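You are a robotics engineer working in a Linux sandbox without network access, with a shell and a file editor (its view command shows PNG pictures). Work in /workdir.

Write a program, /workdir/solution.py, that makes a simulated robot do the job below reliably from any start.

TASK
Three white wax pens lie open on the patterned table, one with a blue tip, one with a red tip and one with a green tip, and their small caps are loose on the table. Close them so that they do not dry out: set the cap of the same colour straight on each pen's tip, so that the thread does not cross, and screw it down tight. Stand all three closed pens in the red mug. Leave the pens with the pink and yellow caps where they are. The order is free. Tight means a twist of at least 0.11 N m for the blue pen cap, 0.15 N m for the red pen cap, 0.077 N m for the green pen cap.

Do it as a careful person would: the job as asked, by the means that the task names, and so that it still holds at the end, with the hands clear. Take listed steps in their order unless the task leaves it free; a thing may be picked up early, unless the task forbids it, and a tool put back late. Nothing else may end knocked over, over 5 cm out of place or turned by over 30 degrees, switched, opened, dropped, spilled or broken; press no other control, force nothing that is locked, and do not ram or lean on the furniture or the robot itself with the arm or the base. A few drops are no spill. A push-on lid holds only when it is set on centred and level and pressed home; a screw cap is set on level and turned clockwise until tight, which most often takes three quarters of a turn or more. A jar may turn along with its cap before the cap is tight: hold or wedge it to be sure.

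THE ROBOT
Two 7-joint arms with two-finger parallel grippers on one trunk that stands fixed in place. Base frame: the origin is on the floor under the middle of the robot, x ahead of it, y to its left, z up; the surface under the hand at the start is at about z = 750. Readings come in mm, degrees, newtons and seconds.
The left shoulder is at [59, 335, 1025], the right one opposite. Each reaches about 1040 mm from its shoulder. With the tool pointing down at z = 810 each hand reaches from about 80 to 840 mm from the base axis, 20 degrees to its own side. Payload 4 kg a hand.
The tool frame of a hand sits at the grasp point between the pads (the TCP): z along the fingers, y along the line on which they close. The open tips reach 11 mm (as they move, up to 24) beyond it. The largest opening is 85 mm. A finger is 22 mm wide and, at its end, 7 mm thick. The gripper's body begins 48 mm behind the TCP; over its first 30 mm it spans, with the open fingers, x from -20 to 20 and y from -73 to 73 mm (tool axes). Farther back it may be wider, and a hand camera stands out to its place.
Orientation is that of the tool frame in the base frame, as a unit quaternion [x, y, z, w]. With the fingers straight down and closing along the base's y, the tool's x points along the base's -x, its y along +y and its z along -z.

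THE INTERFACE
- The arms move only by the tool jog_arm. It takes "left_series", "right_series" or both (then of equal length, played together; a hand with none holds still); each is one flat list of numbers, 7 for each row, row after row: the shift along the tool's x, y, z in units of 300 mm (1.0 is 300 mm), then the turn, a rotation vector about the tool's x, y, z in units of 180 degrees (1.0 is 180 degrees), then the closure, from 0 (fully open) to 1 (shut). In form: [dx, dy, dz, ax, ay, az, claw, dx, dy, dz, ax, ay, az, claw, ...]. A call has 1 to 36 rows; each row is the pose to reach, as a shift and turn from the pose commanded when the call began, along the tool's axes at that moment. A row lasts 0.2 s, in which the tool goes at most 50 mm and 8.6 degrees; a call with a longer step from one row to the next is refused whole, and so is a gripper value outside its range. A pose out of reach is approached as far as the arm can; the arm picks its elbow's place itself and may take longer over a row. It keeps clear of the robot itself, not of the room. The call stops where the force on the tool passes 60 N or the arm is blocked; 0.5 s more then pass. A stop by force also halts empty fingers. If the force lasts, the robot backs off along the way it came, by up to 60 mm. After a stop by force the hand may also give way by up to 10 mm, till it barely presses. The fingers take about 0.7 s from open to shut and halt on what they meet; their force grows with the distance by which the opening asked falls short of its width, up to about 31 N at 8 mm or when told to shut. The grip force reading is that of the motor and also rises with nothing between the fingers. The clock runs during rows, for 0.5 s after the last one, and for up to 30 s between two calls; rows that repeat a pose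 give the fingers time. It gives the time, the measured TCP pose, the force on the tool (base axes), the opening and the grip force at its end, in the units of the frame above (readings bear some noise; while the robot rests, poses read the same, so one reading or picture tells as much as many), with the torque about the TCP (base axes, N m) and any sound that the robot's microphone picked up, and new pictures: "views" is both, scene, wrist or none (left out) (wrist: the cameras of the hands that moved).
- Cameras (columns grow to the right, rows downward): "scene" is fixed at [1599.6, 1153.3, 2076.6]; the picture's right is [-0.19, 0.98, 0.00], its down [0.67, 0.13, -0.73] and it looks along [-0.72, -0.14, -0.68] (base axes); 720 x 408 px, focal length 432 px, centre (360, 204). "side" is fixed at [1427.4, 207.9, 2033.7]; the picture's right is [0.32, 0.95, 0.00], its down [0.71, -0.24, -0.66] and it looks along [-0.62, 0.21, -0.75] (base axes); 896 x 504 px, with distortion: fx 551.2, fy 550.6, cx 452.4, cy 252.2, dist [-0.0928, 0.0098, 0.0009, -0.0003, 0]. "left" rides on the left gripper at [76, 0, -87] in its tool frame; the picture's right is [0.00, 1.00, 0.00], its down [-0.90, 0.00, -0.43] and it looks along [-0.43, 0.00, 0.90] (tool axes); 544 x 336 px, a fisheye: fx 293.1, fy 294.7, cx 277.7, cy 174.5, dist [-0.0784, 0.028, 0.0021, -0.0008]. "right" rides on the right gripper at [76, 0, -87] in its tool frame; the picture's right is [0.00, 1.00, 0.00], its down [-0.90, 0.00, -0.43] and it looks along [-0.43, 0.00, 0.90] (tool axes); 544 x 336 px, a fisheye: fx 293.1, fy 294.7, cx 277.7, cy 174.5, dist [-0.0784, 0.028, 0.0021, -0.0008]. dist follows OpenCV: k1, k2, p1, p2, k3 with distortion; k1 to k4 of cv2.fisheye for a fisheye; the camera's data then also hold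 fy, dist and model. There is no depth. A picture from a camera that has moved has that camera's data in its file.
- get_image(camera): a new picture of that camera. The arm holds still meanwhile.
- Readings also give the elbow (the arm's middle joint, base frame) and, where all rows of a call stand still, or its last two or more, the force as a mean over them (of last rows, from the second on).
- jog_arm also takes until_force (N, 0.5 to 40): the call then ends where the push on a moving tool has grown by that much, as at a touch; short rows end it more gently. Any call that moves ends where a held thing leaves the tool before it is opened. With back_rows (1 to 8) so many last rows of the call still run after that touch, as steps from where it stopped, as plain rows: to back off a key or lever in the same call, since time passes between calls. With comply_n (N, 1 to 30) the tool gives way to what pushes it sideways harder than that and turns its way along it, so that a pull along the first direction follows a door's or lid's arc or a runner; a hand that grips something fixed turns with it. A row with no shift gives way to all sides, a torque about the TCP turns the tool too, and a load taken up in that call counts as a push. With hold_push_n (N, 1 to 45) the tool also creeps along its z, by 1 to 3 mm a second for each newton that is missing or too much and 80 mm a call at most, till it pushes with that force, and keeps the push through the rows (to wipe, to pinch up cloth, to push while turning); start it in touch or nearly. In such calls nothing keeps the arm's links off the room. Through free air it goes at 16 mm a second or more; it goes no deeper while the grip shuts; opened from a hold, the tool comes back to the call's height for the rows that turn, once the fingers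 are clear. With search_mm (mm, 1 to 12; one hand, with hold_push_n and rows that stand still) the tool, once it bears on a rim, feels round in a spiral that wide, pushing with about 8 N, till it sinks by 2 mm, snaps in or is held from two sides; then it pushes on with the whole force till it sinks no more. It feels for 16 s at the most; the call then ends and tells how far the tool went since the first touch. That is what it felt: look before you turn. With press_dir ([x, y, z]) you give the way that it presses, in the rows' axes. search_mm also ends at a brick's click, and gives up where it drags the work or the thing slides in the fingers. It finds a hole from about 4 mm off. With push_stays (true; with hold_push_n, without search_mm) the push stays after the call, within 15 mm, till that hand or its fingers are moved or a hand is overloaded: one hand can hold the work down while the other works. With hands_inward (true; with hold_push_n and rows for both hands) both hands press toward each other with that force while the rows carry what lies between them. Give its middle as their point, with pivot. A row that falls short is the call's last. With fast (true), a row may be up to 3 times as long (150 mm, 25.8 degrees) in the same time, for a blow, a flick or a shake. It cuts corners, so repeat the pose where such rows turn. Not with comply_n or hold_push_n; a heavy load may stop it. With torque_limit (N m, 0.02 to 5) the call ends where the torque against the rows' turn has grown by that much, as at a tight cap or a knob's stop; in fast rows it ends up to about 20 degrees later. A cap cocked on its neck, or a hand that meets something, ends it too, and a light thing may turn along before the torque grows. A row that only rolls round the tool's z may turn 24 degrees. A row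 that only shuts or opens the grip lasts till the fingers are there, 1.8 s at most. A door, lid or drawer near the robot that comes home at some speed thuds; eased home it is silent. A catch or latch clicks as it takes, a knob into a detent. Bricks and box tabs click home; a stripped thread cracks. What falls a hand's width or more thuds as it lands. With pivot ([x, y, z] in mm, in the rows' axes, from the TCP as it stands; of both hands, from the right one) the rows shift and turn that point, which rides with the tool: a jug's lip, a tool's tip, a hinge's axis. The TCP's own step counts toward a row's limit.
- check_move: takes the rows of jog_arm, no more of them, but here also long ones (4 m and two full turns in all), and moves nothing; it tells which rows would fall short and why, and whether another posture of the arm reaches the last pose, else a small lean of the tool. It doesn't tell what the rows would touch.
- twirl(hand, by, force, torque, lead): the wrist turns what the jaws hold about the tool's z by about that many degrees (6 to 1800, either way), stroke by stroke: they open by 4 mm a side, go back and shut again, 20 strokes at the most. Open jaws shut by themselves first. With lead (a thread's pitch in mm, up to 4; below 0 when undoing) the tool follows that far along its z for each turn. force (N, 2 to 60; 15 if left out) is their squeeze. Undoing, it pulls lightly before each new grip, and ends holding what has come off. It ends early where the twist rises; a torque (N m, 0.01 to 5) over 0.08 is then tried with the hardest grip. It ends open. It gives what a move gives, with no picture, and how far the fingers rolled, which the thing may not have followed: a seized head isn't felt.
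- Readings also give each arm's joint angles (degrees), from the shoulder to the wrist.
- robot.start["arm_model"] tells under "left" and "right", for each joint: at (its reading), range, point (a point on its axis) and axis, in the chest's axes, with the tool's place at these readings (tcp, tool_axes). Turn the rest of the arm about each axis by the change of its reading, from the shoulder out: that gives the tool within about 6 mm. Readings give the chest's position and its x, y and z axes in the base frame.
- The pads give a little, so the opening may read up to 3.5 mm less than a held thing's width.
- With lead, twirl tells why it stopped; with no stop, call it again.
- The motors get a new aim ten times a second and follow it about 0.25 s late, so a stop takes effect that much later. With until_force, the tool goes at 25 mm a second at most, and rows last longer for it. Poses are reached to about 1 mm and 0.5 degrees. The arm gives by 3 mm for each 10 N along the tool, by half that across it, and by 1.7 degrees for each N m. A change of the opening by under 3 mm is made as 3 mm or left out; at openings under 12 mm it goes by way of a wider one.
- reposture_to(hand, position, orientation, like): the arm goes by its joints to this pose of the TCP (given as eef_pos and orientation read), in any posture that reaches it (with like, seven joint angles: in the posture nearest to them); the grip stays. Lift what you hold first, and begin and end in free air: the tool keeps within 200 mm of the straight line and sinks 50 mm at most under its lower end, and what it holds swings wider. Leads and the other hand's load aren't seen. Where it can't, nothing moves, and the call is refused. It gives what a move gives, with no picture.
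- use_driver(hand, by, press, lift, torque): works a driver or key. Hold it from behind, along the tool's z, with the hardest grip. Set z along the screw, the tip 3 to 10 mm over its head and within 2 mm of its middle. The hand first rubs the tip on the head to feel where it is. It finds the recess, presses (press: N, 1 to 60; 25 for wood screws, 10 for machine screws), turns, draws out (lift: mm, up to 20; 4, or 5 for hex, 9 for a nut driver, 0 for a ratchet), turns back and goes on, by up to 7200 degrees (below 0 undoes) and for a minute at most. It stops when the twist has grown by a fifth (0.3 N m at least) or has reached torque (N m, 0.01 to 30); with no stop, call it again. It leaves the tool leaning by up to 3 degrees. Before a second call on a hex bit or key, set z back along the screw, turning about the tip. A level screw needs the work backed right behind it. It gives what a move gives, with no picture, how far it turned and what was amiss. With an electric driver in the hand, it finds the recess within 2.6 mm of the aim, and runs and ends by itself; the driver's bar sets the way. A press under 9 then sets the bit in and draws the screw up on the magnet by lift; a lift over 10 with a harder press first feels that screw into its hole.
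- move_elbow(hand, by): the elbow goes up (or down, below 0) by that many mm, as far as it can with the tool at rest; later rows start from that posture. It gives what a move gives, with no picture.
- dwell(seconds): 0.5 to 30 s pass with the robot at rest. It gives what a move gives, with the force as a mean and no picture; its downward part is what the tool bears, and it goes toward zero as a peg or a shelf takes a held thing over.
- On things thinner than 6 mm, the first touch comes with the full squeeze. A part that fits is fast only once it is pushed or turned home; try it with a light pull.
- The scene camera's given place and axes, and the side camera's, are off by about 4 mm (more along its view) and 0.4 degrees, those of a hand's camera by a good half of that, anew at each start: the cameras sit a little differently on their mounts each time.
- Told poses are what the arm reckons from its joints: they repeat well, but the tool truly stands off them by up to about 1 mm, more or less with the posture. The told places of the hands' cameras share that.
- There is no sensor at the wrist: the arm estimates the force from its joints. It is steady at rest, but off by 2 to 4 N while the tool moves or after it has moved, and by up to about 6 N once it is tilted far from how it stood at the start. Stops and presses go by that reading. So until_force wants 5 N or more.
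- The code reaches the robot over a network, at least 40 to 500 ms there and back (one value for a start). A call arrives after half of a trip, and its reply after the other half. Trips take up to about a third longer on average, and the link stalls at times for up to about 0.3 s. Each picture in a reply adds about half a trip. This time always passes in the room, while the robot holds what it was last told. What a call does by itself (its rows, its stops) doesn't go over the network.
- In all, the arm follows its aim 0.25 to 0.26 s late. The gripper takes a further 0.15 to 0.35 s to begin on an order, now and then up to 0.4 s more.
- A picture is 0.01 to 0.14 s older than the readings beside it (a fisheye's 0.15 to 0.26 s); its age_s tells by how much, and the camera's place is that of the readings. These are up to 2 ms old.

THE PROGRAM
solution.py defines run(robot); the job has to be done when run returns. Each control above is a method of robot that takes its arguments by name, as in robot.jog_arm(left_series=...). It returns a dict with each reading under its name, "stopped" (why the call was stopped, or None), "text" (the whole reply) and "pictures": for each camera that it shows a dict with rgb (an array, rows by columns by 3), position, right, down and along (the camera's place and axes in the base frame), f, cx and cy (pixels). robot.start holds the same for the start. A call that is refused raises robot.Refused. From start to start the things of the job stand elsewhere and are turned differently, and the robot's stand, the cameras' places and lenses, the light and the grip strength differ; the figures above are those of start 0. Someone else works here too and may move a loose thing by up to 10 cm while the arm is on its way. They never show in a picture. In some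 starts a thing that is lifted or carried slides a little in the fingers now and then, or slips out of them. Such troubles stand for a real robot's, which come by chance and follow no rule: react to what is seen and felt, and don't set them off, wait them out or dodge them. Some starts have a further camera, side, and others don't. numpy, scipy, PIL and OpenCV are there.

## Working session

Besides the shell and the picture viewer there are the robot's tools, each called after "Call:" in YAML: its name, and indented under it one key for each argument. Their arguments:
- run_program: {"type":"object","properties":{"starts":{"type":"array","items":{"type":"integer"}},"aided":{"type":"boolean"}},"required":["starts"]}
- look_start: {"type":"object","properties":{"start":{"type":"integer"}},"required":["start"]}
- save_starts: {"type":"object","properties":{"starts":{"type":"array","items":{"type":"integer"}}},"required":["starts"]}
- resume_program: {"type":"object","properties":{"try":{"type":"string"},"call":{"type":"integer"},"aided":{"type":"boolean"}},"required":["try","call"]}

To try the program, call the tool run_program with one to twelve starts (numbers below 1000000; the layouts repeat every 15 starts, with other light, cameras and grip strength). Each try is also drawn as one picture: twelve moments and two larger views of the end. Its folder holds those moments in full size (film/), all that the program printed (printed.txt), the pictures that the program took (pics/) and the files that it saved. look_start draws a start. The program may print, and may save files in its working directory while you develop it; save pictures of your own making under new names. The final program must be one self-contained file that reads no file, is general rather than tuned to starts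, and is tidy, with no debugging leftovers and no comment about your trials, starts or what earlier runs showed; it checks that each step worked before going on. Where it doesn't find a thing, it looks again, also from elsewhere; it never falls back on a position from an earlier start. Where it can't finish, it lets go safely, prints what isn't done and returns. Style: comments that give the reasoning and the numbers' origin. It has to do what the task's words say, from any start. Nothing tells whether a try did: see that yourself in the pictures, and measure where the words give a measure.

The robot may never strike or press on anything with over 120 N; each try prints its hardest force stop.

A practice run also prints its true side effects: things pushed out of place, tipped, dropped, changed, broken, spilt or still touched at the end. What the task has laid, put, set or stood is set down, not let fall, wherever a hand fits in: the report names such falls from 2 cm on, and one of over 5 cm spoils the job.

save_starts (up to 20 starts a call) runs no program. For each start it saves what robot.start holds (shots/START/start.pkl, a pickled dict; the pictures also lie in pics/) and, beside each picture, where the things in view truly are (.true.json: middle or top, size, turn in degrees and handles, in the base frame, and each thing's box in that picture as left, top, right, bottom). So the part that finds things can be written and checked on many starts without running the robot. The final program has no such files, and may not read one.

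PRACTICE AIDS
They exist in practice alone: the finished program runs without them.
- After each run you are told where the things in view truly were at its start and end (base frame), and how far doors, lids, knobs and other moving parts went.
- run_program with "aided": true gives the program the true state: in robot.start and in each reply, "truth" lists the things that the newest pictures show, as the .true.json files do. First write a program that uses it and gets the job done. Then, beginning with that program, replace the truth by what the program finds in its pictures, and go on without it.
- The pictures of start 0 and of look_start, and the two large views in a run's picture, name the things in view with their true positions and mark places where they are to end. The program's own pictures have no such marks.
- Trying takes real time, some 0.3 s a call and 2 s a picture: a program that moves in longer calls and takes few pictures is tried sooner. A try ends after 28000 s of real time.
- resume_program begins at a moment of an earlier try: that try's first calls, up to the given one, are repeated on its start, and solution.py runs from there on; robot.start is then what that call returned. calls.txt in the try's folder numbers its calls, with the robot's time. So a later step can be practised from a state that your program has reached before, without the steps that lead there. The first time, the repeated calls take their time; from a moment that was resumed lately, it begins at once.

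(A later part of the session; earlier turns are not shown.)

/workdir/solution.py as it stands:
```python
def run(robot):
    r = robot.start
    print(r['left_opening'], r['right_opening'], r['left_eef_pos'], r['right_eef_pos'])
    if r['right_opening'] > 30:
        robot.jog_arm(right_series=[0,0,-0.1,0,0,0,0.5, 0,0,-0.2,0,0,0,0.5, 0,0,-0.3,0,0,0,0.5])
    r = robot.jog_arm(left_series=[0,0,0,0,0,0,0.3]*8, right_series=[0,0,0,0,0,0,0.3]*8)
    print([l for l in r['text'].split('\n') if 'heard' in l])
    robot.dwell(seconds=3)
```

```bash
cd /workdir; ls; ls src dev; wc -l src/*; cat src/build.sh; cat src/a_vision.py
```

```text
__pycache__
dev
mont.py
pics
runs
shots
solution.py
src
start0
tab.py
v
dev:
L.py
base0.py
base1.py
c1.py
c2.py
draw.py
e1.py
e2.py
e3.py
e4.py
e5.py
e6.py
e7.py
k1.py
kin.py
m.py
mounts.pkl
mp.py
t1.py
t2.py
t3.py
v1.py
v1_0.pkl
v1_30.pkl
v1s.py
v2.py
v3.py
v4.py
v5.py
v6.py
v7.py
w1.py
w2.py
w3.py
w4.py
w5.py
w6.py
w7.py
w8.py

src:
a_vision.py
b_arms.py
build.sh
c_job.py
d_debug.py
  412 src/a_vision.py
  143 src/b_arms.py
    5 src/build.sh
  531 src/c_job.py
   57 src/d_debug.py
 1148 total
#!/bin/bash
cd /workdir/src
if [ "$1" = final ]; then cat a_vision.py b_arms.py c_job.py | grep -v '#DBG' > ../solution.py
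else cat a_vision.py b_arms.py c_job.py d_debug.py $2 | grep -v '^from [ab]_' > ../solution.py; fi
python3 -m py_compile ../solution.py && wc -l ../solution.py
"""Close three wax pens with their caps and stand them in the red mug.

The left hand picks up a pen and holds it tip up.  The right hand picks up the
cap, sets it on under the eyes of both hand cameras, screws it tight, takes the
closed pen over by the cap and lowers it on to the mug's floor.

Lengths are in mm, angles in degrees.  A pose is a pair (position, axes), with
the frame's axes as the columns of a matrix.
"""
import itertools
from dataclasses import dataclass, replace

import cv2
import numpy as np
from scipy.ndimage import map_coordinates
from scipy.optimize import least_squares
from scipy.spatial.transform import Rotation

# ------------------------------------------------------------------ the things

# Twist that counts as tight (N m), from the task, in the order of work.  Red
# goes last, since a red cap is the hardest to tell from the red mug.
TIGHT = {'green': 0.077, 'blue': 0.11, 'red': 0.15}
TABLE = 750.0

# Sizes, measured in close-up pictures.  Lengths along a pen count from its
# flat rear end, along a cap from its mouth, along the mug from its foot.
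RADIUS = 11.0           # of barrel, collar and cap alike
COLLAR = 80.0           # here the white barrel ends and the coloured head begins
NECK_TOP = 97.5         # a cap that is off centre comes to rest here
PEN_LENGTH = 111.0
CAP_LENGTH = 28.0
MOUTH_SEATED = 88.3     # the cap's mouth where the thread begins to take
MOUTH_TIGHT = 86.3      # and where it ends, half a turn later
CLOSED_LENGTH = MOUTH_TIGHT + CAP_LENGTH
MUG_RADIUS, MUG_HEIGHT, MUG_FLOOR = 39.0, 95.0, 7.0

# The coloured part of each thing, as convex pieces of rings (length, radius).
SHAPES = {
    'open pen': [[(COLLAR, 11.1), (83.3, 11.1), (85.8, 8.4)],
                 [(83, 8.55), (93, 8.55), (96.5, 7.2), (98.2, 4)],
                 [(95, 4.7), (102.5, 3), (105.3, 1.35)],
                 [(103, 1.35), (110.8, 1.35)]],
    'closed pen': [[(COLLAR, 11.1), (83.3, 11.1)],
                   [(83, 10.65), (MOUTH_TIGHT + 27, 10.65), (MOUTH_TIGHT + 27.6, 10)]],
    'cap': [[(0, 10.65), (27, 10.65), (27.6, 10)]],
    'mug': [[(MUG_HEIGHT, MUG_RADIUS), (50, MUG_RADIUS), (3, MUG_RADIUS)]],
}
BARREL = [(4, RADIUS - 1), (COLLAR - 4, RADIUS - 1)]

TIPS = 23.5             # shut on a pen, the fingers end this far beyond the TCP
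UP = np.array([0.0, 0.0, 1.0])


def unit(vector):
    return np.asarray(vector, float) / np.linalg.norm(vector)


def heading(azimuth):
    return np.array([np.cos(np.radians(azimuth)), np.sin(np.radians(azimuth)), 0.0])


def turn(vector):
    """The matrix of a rotation vector in degrees."""
    return cv2.Rodrigues(np.radians(np.asarray(vector, float)))[0]


def frame(x, z):
    """Axes with this z, and with x as near to the given one as can be."""
    z = unit(z)
    y = unit(np.cross(z, x))
    return np.column_stack([np.cross(y, z), y, z])


def angle(a, b):
    return np.degrees(np.arctan2(np.linalg.norm(np.cross(a, b)), np.dot(a, b)))


def apart(a, b):
    """Distance as seen from above."""
    return np.linalg.norm(np.asarray(a)[..., :2] - np.asarray(b)[..., :2], axis=-1)


CIRCLE = np.array([heading(azimuth) for azimuth in range(0, 360, 10)])


@dataclass(eq=False)
class Thing:
    """A body of revolution: the point its lengths count from, and its axis."""
    kind: str
    colour: str
    base: np.ndarray
    axis: np.ndarray
    match: float = 0.0

    def at(self, length):
        return self.base + length * self.axis

    def points(self, rings):
        """Points all round these rings (length, radius)."""
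        circle = CIRCLE @ frame(np.eye(3)[abs(self.axis).argmin()], self.axis).T
        return np.vstack([self.at(length) + radius * circle for length, radius in rings])

    def out_of(self, pose):
        return replace(self, base=pose[0] + pose[1] @ self.base, axis=pose[1] @ self.axis)

    def into(self, pose):
        return replace(self, base=(self.base - pose[0]) @ pose[1], axis=self.axis @ pose[1])

    @property
    def lying(self):
        return abs(self.axis[2]) < 0.5


# ---------------------------------------------------------------------- seeing

class Camera:
    """A hand's fisheye camera, set up from its picture at the start."""

    # Edges of a fully open finger pad in the tool frame: from, to, and the way
    # to the brighter side.  The first three bound the pad's light grey flank,
    # the last two its dark face.
    PAD_EDGES = [((11, 44.15, -24), (11, 44.15, 6), (0, 1, 0)),
                 ((11, 49.45, -24), (11, 49.45, -2), (0, -1, 0)),
                 ((11, 44.5, -26.25), (11, 49.2, -26.25), (0, 0, 1)),
                 ((-10.1, 42.5, -22), (-10.1, 42.5, 7), (0, -1, 0)),
                 ((-8, 42.75, 11), (8, 42.75, 11), (0, -1, 0))]

    def __init__(self, picture, pose):
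        self.focal = np.array([picture['f'], picture['fy']])
        self.centre = np.array([picture['cx'], picture['cy']]) - 0.5
        self.angles = np.linspace(0, 1.5, 600)
        self.radii = self.angles * np.polyval([*picture['dist'][::-1], 1], self.angles ** 2)
        self.place = (np.asarray(picture['position']) - pose[0]) @ pose[1]
        self.axes = pose[1].T @ frame(picture['right'], picture['along'])
        rgb = np.asarray(picture['rgb'], np.float32)
        self.place += self.mount_error(rgb)
        # Half of the cloth is white, so the brightest quarter of the picture is.
        least = rgb.min(axis=2)
        self.white = np.median(rgb[least >= np.percentile(least, 75)], axis=0)
        # White may be overexposed; the cloth's teal, whose blue is 0.97 of its green, is not.
        red, green, blue = cv2.split(rgb / self.white)
        teal = (red < 0.7 * green) & (green > 0.3)
        if teal.mean() > 0.05:
            self.white[2] *= np.median(blue[teal] / green[teal]) / 0.97

    def pixels(self, local):
        """Pixels of points that are given in the camera's axes."""
        off_axis = np.linalg.norm(local[..., :2], axis=-1, keepdims=True) + 1e-9
        radius = np.interp(np.arctan2(off_axis, local[..., 2:]), self.angles, self.radii)
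        return self.centre + self.focal * radius * local[..., :2] / off_axis

    def rays(self, pixels):
        flat = (pixels - self.centre) / self.focal
        radius = np.linalg.norm(flat, axis=-1, keepdims=True) + 1e-9
        off_axis = np.interp(radius, self.radii, self.angles)
        return np.concatenate([flat / radius * np.sin(off_axis), np.cos(off_axis)], axis=-1)

    def mount_error(self, rgb):
        """How far the camera sits from its told place, judged by the fingers.

        The told place is some 2 mm off on each axis, while a cap has to be
        centred to within 1 mm.  Ever finer grids look for the shift that lays
        the pads' edges on steps in brightness.
        """
        points = np.vstack([np.linspace(a, b, 12) for a, b, _ in self.PAD_EDGES])
        brighter = np.repeat([side for _, _, side in self.PAD_EDGES], 12, axis=0)
        points, brighter = (np.vstack([one, one * [1, -1, 1]]) for one in (points, brighter))
        shift = np.zeros(3)
        for step, count, blur in ((1.0, 9, 2.0), (0.3, 5, 1.0), (0.08, 5, 0.8)):
            light = cv2.GaussianBlur(np.log(rgb.max(axis=2) + 10), (0, 0), blur)
            grid = shift + step * np.array(list(itertools.product(range(-count, count + 1), repeat=3)))
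            contrast = 0
            for side in (1, -1):
                beside = points + side * 0.55 * blur * brighter
                at = self.pixels((beside - self.place - grid[:, None]) @ self.axes)
                contrast += side * map_coordinates(light, [at[..., 1], at[..., 0]], order=1, mode='nearest')
            shift = grid[np.tanh(contrast / 0.7).sum(axis=1).argmax()]
        return shift


class View:
    """One picture of a hand's camera, and the tool's pose when it was taken."""

    def __init__(self, camera, picture, pose):
        self.camera, self.pose = camera, pose
        self.eye = pose[0] + pose[1] @ camera.place
        self.axes = pose[1] @ camera.axes
        raw = cv2.GaussianBlur(np.asarray(picture['rgb'], np.float32), (0, 0), 0.7)
        self.rgb = rgb = raw / camera.white
        red, green, blue = cv2.split(rgb)
        blue[raw[..., 2] > 245] *= 1.25     # the lit top of a blue thing may be overexposed
        self.light = rgb.max(axis=2)
        scale = self.light + 0.08       # keeps the grain of black parts colourless
        self.white = (self.light - rgb.min(axis=2)) / scale < 0.22
        # Green equals blue in both colours of the cloth, white and teal, so
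        # their difference shows the green and the blue things alone.  Each
        # tint is scaled to about 1 on the plastic; a second term shuts out
        # yellow, deep blue and orange.
        self.tints = {
            'green': np.minimum(green - blue, green - red) / scale / 0.28,
            'blue': np.minimum(blue - green, green - red) / scale / 0.17,
            'red': (red - np.maximum(green, blue) - abs(green - blue)) / scale / 0.5,
        }
        self.teal = ((green - red) / scale > 0.3) & (abs(0.97 * green - blue) / scale < 0.05)

    def pixels(self, points):
        return self.camera.pixels((points - self.eye) @ self.axes)

    def on_level(self, pixels, height):
        """Where the rays of these pixels meet a level plane."""
        rays = self.camera.rays(pixels) @ self.axes.T
        return self.eye + rays * (height - self.eye[2]) / np.minimum(rays[..., 2:], -0.01)

    def outlines(self, colour):
        """The outlines of all patches of this colour of 50 pixels or more.

        Each point is moved across the outline to where the colour changes
        fastest.  Points with no clear change are left out: there the patch is
        only a glow that the plastic throws on a finger.
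        """
        traced, _ = cv2.findContours(np.uint8(self.tints[colour] > 0.5), cv2.RETR_EXTERNAL, cv2.CHAIN_APPROX_NONE)
        across = np.arange(-2.5, 3.0, 0.5)
        outlines = []
        for line in (line[:, 0].astype(float) for line in traced if cv2.contourArea(line) > 50):
            along = np.roll(line, 2, axis=0) - np.roll(line, -2, axis=0)
            normals = along[:, ::-1] * [1, -1] / (np.linalg.norm(along, axis=1, keepdims=True) + 1e-9)
            samples = np.float32(line[:, None] + across[:, None] * normals[:, None])
            changes = np.diff(cv2.remap(self.rgb, samples, None, cv2.INTER_LINEAR,
                                        borderMode=cv2.BORDER_REPLICATE), axis=1)
            whole = changes.sum(axis=1)
            weights = np.maximum((changes * whole[:, None]).sum(axis=2), 1e-6) ** 3
            shifts = weights @ (across[1:] - 0.25) / weights.sum(axis=1)
            clear = np.linalg.norm(whole, axis=1) > 0.13
            if clear.sum() >= 15:
                outlines.append((line + shifts[:, None] * normals)[clear])
        return outlines

    def hull(self, points):
        """The convex polygon that these points span in the picture."""
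        corners = self.pixels(points)
        return corners[cv2.convexHull(np.float32(corners), returnPoints=False)[:, 0]]

    def outside(self, points, pixels):
        """How far each pixel lies outside that polygon (inside: below 0)."""
        corners = self.hull(points)
        sides = np.roll(corners, -1, axis=0) - corners
        normals = sides[:, ::-1] * [1, -1] / (np.linalg.norm(sides, axis=1, keepdims=True) + 1e-9)
        return (pixels @ normals.T - (corners * normals).sum(axis=1)).max(axis=1)

    def mean(self, image, points):
        """The mean of an image over that polygon."""
        area = np.zeros(image.shape, np.uint8)
        cv2.fillConvexPoly(area, np.int32(self.hull(points).round()), 1)
        return image[area > 0].mean() if area.any() else 0.0

    def beyond(self, thing, pixels):
        """How far each pixel lies outside the thing's coloured part."""
        pieces = SHAPES[thing.kind]
        distance = np.min([self.outside(thing.points(rings), pixels) for rings in pieces], axis=0)
        # The first ring of a pen or mug bounds something white, the barrel or
        # the inside, which hides the colour when it faces the camera.
        first, second = (thing.at(length) for length, _ in pieces[0][:2])
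        if thing.kind != 'cap' and (self.eye - first) @ (first - second) > 0:
            distance = np.maximum(distance, -self.outside(thing.points(pieces[0][:1]), pixels))
        return distance

    def match(self, thing):
        """Up to 1: the colour fills the thing's shape and ends there, and a barrel is white."""
        corners = self.hull(thing.points(sum(SHAPES[thing.kind], [])))
        size = np.array(self.light.shape[::-1])
        if (corners < -3).any() or (corners > size + 2).any():
            return 0.0
        low, high = np.clip([corners.min(axis=0) - 5, corners.max(axis=0) + 6], 0, size).astype(int)
        box = np.mgrid[low[0]:high[0], low[1]:high[1]].reshape(2, -1).T
        distance = self.beyond(thing, box)
        coloured = self.tints[thing.colour][box[:, 1], box[:, 0]] > 0.5
        inside, around = coloured[distance < -0.5], coloured[(distance > 0.5) & (distance < 3)]
        if min(len(inside), len(around)) < 30:
            return 0.0
        match = inside.mean() - around.mean()
        if thing.kind.endswith('pen'):      # coloured print takes up to a tenth of a barrel
            match -= max(0.0, 0.9 - self.mean(self.white, thing.points(BARREL)))
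        return match


def fit(misses, guess, doubt, scales=(4.0, 1.0)):
    """The parameters, within about `doubt` of the guess, that make the misses small.

    Misses (pixels) far over the scale count for little, so an outline may run
    along a finger or another thing for part of its way.
    """
    guess, doubt = np.asarray(guess, float), np.asarray(doubt, float)

    def costs(change, scale):
        miss = misses(guess + change * doubt) / scale
        return np.append(miss / np.sqrt(1 + miss ** 2), change)

    change = np.zeros(len(guess))
    for scale in scales:
        change = least_squares(costs, change, args=(scale,), ftol=1e-4, max_nfev=25).x
    return guess + change * doubt


def fit_on_table(view, outline, kind, colour, lying):
    """The thing of this kind, lying or standing, that best explains an outline."""
    # The middle of the coloured part, along the axis.
    middle = {'open pen': 89, 'closed pen': 97, 'cap': 14, 'mug': 35}[kind]
    height = TABLE + (RADIUS if lying else middle)
    outline = outline[::1 + len(outline) // 120]

    def placed(x, y, azimuth):
        axis = heading(azimuth) if lying else UP
        return Thing(kind, colour, np.array([x, y, height]) - middle * axis, axis)

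    def roughness(guess):
        thing = placed(*guess)
        barrel = view.mean(view.white, thing.points(BARREL)) if kind.endswith('pen') else 0
        return np.log(abs(view.beyond(thing, outline)).mean()) - 3 * barrel

    x, y, _ = view.on_level(outline.mean(axis=0), height)
    guesses = sorted(((x, y, azimuth) for azimuth in range(0, 360 if lying else 1, 15)), key=roughness)
    scales = (20, 5, 1.5) if kind == 'mug' else (4, 1.5)
    things = [placed(*fit(lambda values: view.beyond(placed(*values), outline), guess, (30, 30, 30), scales))
              for guess in guesses[:4]]
    return max((replace(thing, match=view.match(thing)) for thing in things), key=lambda thing: thing.match)


def things_in(view, colour, kinds):
    """Each patch of this colour as the thing on the table that it matches best."""
    things = []
    for outline in view.outlines(colour):
        spot = view.on_level(outline.mean(axis=0), TABLE + RADIUS)
        if angle(view.eye - spot, UP) > 52:     # too far off, and too flat a view, to tell
            continue
        # In square mm, a head shows about 350, a cap 400 to 700, the mug thousands.
        area = cv2.contourArea(np.float32(outline)) * (np.linalg.norm(spot - view.eye) / view.camera.focal[0]) ** 2
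        fits = [fit_on_table(view, outline, kind, colour, lying)
                for kind in kinds if (area > 1500 if kind == 'mug' else 180 < area < 4000)
                for lying in ((False,) if kind == 'mug' else (False, True))]
        if fits:
            things.append(max(fits, key=lambda thing: thing.match))
    return things


def gripped(thing):
    """The thing, in the tool frame, as the closing fingers leave it: midway between them."""
    return replace(thing, base=thing.base * [1, 0, 1], axis=unit(thing.axis * [1, 0, 1]))


# By how much a thing may have shifted along, and turned about, the tool's axes:
# between shut fingers it can only slide in their plane.
HELD = (4, 0.5, 3, 0.5, 2.5, 0.5)
LOOSE = (3, 3, 3, 4, 4, 4)


def fit_held(views, loads):
    """Where the things are that the hands have between their fingers.

    `loads` has, by side: the tool's pose, the thing in the tool frame as last
    known, and HELD or LOOSE.  The result has the things in their tool frames,
    and the left arm's error in position as against the right one's.  A camera
    that sees both things fixes how they stand to each other across its view,
    whatever the arms' errors are.
    """
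    def placed(values):
        things = {}
        for (side, (_, thing, _)), change in zip(loads.items(), values[5:].reshape(-1, 6)):
            length = CAP_LENGTH / 2 if thing.kind == 'cap' else MOUTH_SEATED
            axis = turn(change[3:]) @ thing.axis
            things[side] = replace(thing, base=thing.at(length) + change[:3] - length * axis, axis=axis)
        return things

    def seen_from(viewer, values):
        errors = {'left': values[:3], 'right': 0}
        return [thing.out_of((loads[side][0][0] + errors[side] - errors[viewer], loads[side][0][1]))
                for side, thing in placed(values).items()]

    def beyond(viewer, values, pixels):
        # Blur makes a camera's outlines a fraction of a pixel too fat or too lean.
        fat = values[3 if viewer == 'left' else 4]
        return np.min([views[viewer].beyond(thing, pixels) for thing in seen_from(viewer, values)], axis=0) - fat

    def misses(values):
        # Neighbouring points of an outline share their error, so only every third one counts.
        return np.concatenate([np.maximum(beyond(viewer, values, pixels[::3]), least[::3])
                               for viewer, (pixels, least) in outlines.items()])

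    doubt = np.concatenate([(1.5, 1.5, 1.5, 0.3, 0.3), *(doubt for _, _, doubt in loads.values())])
    guess = np.zeros(len(doubt))
    outlines = {}
    for viewer, view in views.items():
        pixels = np.vstack([np.zeros((0, 2)), *view.outlines(loads[viewer][1].colour)])
        pixels = pixels[beyond(viewer, guess, pixels) < 40]
        at_finger = np.zeros(len(pixels), bool)
        if 'right' in loads and loads['right'][2] is HELD:
            position, axes = loads['right'][0]
            for side in (1, -1):
                finger = np.array(list(itertools.product((-12, 12), (10 * side, 18 * side), (-14, TIPS + 4))))
                at_finger |= view.outside(position + finger @ axes.T, pixels) < 0
        # The right camera sees the cap's glow on the pads beside it.  For the
        # left one a finger hides part of the cap, which may reach further there.
        if viewer == 'right':
            pixels, at_finger = pixels[~at_finger], at_finger[~at_finger]
        outlines[viewer] = pixels, np.where(at_finger, -0.5, -np.inf)
    values = fit(misses, guess, doubt, (8, 3, 1))
    things = placed(values)
    for index, thing in enumerate(things.values()):     # the share of it that shows its colour
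        thing.match = max(view.mean(view.tints[thing.colour] > 0.5,
                                    seen_from(viewer, values)[index].points(SHAPES[thing.kind][:2][-1]))
                          for viewer, view in views.items())
    return things, values[:3]
```

```bash
cd /workdir; cat src/b_arms.py; cat src/d_debug.py
```

```text
from a_vision import *  #DBG


# ---------------------------------------------------------------------- moving

class Trouble(Exception):
    """A step did not work out; the job goes on from what the hands still hold."""


class Arm:
    """One arm with its gripper and camera."""

    WRIST = 310.0       # from the TCP back to the wrist's centre, by the arm model
    REACH = 712.0       # from shoulder to wrist; the stretched arm spans 735

    def __init__(self, rig, side):
        self.rig, self.side = rig, side
        self.sign = 1 if side == 'left' else -1
        self.model = {key: np.array(value, float) for key, value in rig.readings['arm_model'][side].items()}
        self.chest = np.array(rig.readings['chest position']), np.array(rig.readings['chest axes']).T
        self.shoulder = self.chest[0] + self.chest[1] @ self.model['point'][1]
        self.camera = Camera(rig.readings['pictures'][side], self.pose)
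        self.claw = 0.0
        self.load = None        # the held thing, in the tool frame

    @property
    def pose(self):
        readings = self.rig.readings
        return (np.array(readings[self.side + '_eef_pos'], float),
                Rotation.from_quat(readings[self.side + '_orientation']).as_matrix())

    @property
    def joints(self):
        return np.array(self.rig.readings[self.side + '_joint angles'], float)

    @property
    def opening(self):
        return self.rig.readings[self.side + '_opening']

    def reaches(self, position, axes):
        return 300 < np.linalg.norm(position - self.WRIST * axes[:, 2] - self.shoulder) < self.REACH

    def tool_at(self, joints):
        """The tool's pose at these joint angles."""
        shift, axes = self.chest
        for point, axis, change in zip(self.model['point'], self.model['axis'], joints - self.model['at']):
            turned = axes @ turn(axis * change)
            shift, axes = shift + (axes - turned) @ point, turned
        return shift + axes @ self.model['tcp'], axes @ self.model['tool_axes'].T

    def posture(self, position, axes):
        """Joint angles for a pose: elbow up and a little out, no joint near its end."""
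        low, high = self.model['range'].T.copy()
        low[[1, 5]] = -20       # of two mirrored shoulders or wrists, always the same one

        def costs(joints):
            at, turned = self.tool_at(joints)
            cramped = np.maximum(0, np.maximum(low + 22 - joints, joints - high + 22))
            return np.concatenate([at - position, 200 * (turned - axes).ravel(),
                                   0.2 * cramped, [0.05 * (joints[2] + 25)]])

        solutions = [least_squares(costs, [0, 45, -25, 80, 10, 60, roll], max_nfev=60) for roll in (-110, 0, 110)]
        return min(solutions, key=lambda one: one.cost + 0.01 * abs(one.x[6] - self.joints[6])).x

    def swing(self, position, axes):
        """Go through free air to a pose, in a posture that leaves room for the next moves."""
        self.rig.call('reposture_to', hand=self.side, position=[float(value) for value in position],
                      orientation=Rotation.from_matrix(axes).as_quat().tolist(),
                      like=self.posture(position, axes).tolist())

    def follow(self, poses, **options):
        """Pass through these poses, a row each.  Tells whether a touch ended the move."""
        start, axes = self.pose
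        rows = [[*(position - start) @ axes / 300, *Rotation.from_matrix(axes.T @ turned).as_rotvec() / np.pi]
                for position, turned in poses]
        return self.play(rows, **options)

    def play(self, rows, **options):
        # The arm lags by 0.25 s and a picture by as much again, so the last row is held.
        series = [float(value) for row in rows + 2 * rows[-1:] for value in (*row, self.claw)]
        stopped = self.rig.call('jog_arm', **{self.side + '_series': series}, **options)['stopped']
        if stopped and 'until_force' not in options:
            raise Trouble(f'the {self.side} arm was stopped: {stopped}')
        return bool(stopped)

    def line(self, position, axes=None, step=35, **options):
        """Go straight to a pose, by `step` mm and 8 degrees a row at most."""
        start, now = self.pose
        rotation = np.degrees(Rotation.from_matrix(now.T @ (now if axes is None else axes)).as_rotvec())
        count = min(34, 1 + int(max(np.linalg.norm(position - start) / step, np.linalg.norm(rotation) / 8)))
        return self.follow([(start + share * (position - start), now @ turn(share * rotation))
                            for share in np.arange(1, count + 1) / count], **options)

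    def rise(self, height):
        position, axes = self.pose
        if position[2] < height - 5:
            # Straight up where the reach allows, else back along the fingers.
            way = UP if self.reaches(position + (height - position[2]) * UP, axes) else -axes[:, 2]
            self.line(position + (height - position[2]) * way / max(way[2], 0.6))

    def open(self, width):
        self.load, self.claw = None, 1 - width / 85
        if abs(self.opening - width) > 2:
            self.play([[0] * 6])

    def grip(self, thing):
        """Shut the fingers on a thing, which is given in the base frame."""
        self.claw = 1.0
        self.play([[0] * 6])
        if abs(self.opening - 2 * RADIUS) > 2.5:
            width = self.opening
            self.open(OPEN)
            raise Trouble(f'the fingers shut to {width:.0f} mm, not on the {thing.colour} {thing.kind}')
        self.load = gripped(thing.into(self.pose))

    def view(self):
        return View(self.camera, self.rig.call('get_image', camera=self.side)['pictures'][self.side], self.pose)


class Rig:
    """The robot: its two arms, and its newest readings."""

    def __init__(self, robot):
        self.robot, self.readings = robot, dict(robot.start)
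        self.left, self.right = Arm(self, 'left'), Arm(self, 'right')
        self.last_known = {}        # by (colour, kind): where to begin looking for a thing

    def call(self, tool, **arguments):
        try:
            reply = getattr(self.robot, tool)(**arguments)
        except self.robot.Refused as refusal:
            raise Trouble(f'{tool} was refused: {refusal}') from refusal
        before = {arm: arm.pose[0] for arm in (self.left, self.right)}
        self.readings.update(reply)
        lost = []
        for arm in before:
            if arm.load and arm.opening < 12:
                self.last_known[arm.load.colour, arm.load.kind] = arm.pose[0]
                lost.append(f'the {arm.load.colour} {arm.load.kind} slipped out of the {arm.side} hand')
                arm.load = None
        if lost:
            raise Trouble(' and '.join(lost))
        return reply


# ---- debug wrapper
import pickle, time
np.set_printoptions(precision=1, suppress=True, linewidth=200)
_T = {}
_n = [0, 0]
_call = Rig.call
def _dbg_call(self, tool, **a):
    _n[0] += 1
    t0 = self.readings['t']
    class R:
        Refused = robot_.Refused
    def go(**a):
        rep = getattr(robot_, tool)(**a)
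        tr = rep.get('truth')
        if tr:
            for t in (tr['things'] if isinstance(tr, dict) else tr): _T[t['name'] + ('' if 'centre' in t else '_top')] = t
        if tool == 'get_image':
            _n[1] += 1
            d = dict(self.readings); d.pop('arm_model'); d.update(rep); d['T'] = dict(_T); d['stage'] = dict(self.stage)
            d['loads'] = {x.side: x.load and vars(x.load) for x in (self.left, self.right)}
            d['cams'] = {x.side: vars(x.camera) for x in (self.left, self.right)}
            pickle.dump(d, open(f'p{_n[0]:03d}.pkl', 'wb'))
            print(f'  [{_n[0]}] picture', a['camera'])
        else:
            h = a.get('hand') or ('left' if 'left_series' in a else 'right')
            extra = [l for l in rep['text'].split('\n') if not l.startswith(('left_', 'right_', 'chest', 't:', 'right joints', 'left joints'))]
            print(f'  [{_n[0]}] {rep["t"]} {tool} {h[0]}', np.array(rep[h + '_eef_pos']), 'op', rep['left_opening'], rep['right_opening'], 'F', np.array(rep[h + '_wrist_force']),
                  np.array(rep[h + '_joint angles']).round().astype(int), *(['like', np.array(a['like']).round().astype(int)] if 'like' in a else []), *extra)
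        return rep
    setattr(R, tool, staticmethod(go))
    self.robot = R
    return _call(self, tool, **a)
Rig.call = _dbg_call
def _true(t):
    n = {'cap': t.colour + ' pen cap', 'mug': 'mug_top'}.get(t.kind, t.colour + ' wax pen')
    c = t.at({'cap': 14, 'mug': 95}.get(t.kind, 55.5)); s = f'{t.colour} {t.kind} {c} axis {t.axis.round(2).tolist()} m {t.match:.2f}'
    if n in _T: s += f' ERR {c - _T[n].get("centre", _T[n].get("top"))} yaw {_T[n].get("yaw")} tilt {_T[n].get("tilt")}'
    return s
def _wrap(name, after=None):
    f = getattr(Job, name)
    def g(self, *a, **k):
        if not after: print('==', name, [x for x in a if isinstance(x, str)], k, 'cpu', round(time.process_time()), 'real', round(time.time() - t00))
        r = f(self, *a, **k)
        if after: after(self, r, *a)
        return r
    setattr(Job, name, g)
for n_ in ('fetch_pen', 'fetch_cap', 'set_cap_on', 'tighten', 'stand_in_mug', 'put_down', 'back_off'): _wrap(n_)
_wrap('take_in', lambda s, r, *a: [print('      see', _true(t)) for t in r.values()])
_wrap('sight', lambda s, r, *a: [print('      sight', _true(t), 'in hand', t.into(x.pose).base, np.degrees(np.arcsin(t.into(x.pose).axis))) for t, x in zip(r, (s.left, s.right))])
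_wrap('check_load', lambda s, r, arm, *a: print('      load', r, _true(arm.load.out_of(arm.pose)), 'in hand', arm.load.base, np.degrees(np.arcsin(arm.load.axis))))
_run = run
def run(robot):
    global robot_, t00
    robot_, t00 = robot, time.time()
    _run(robot)
```

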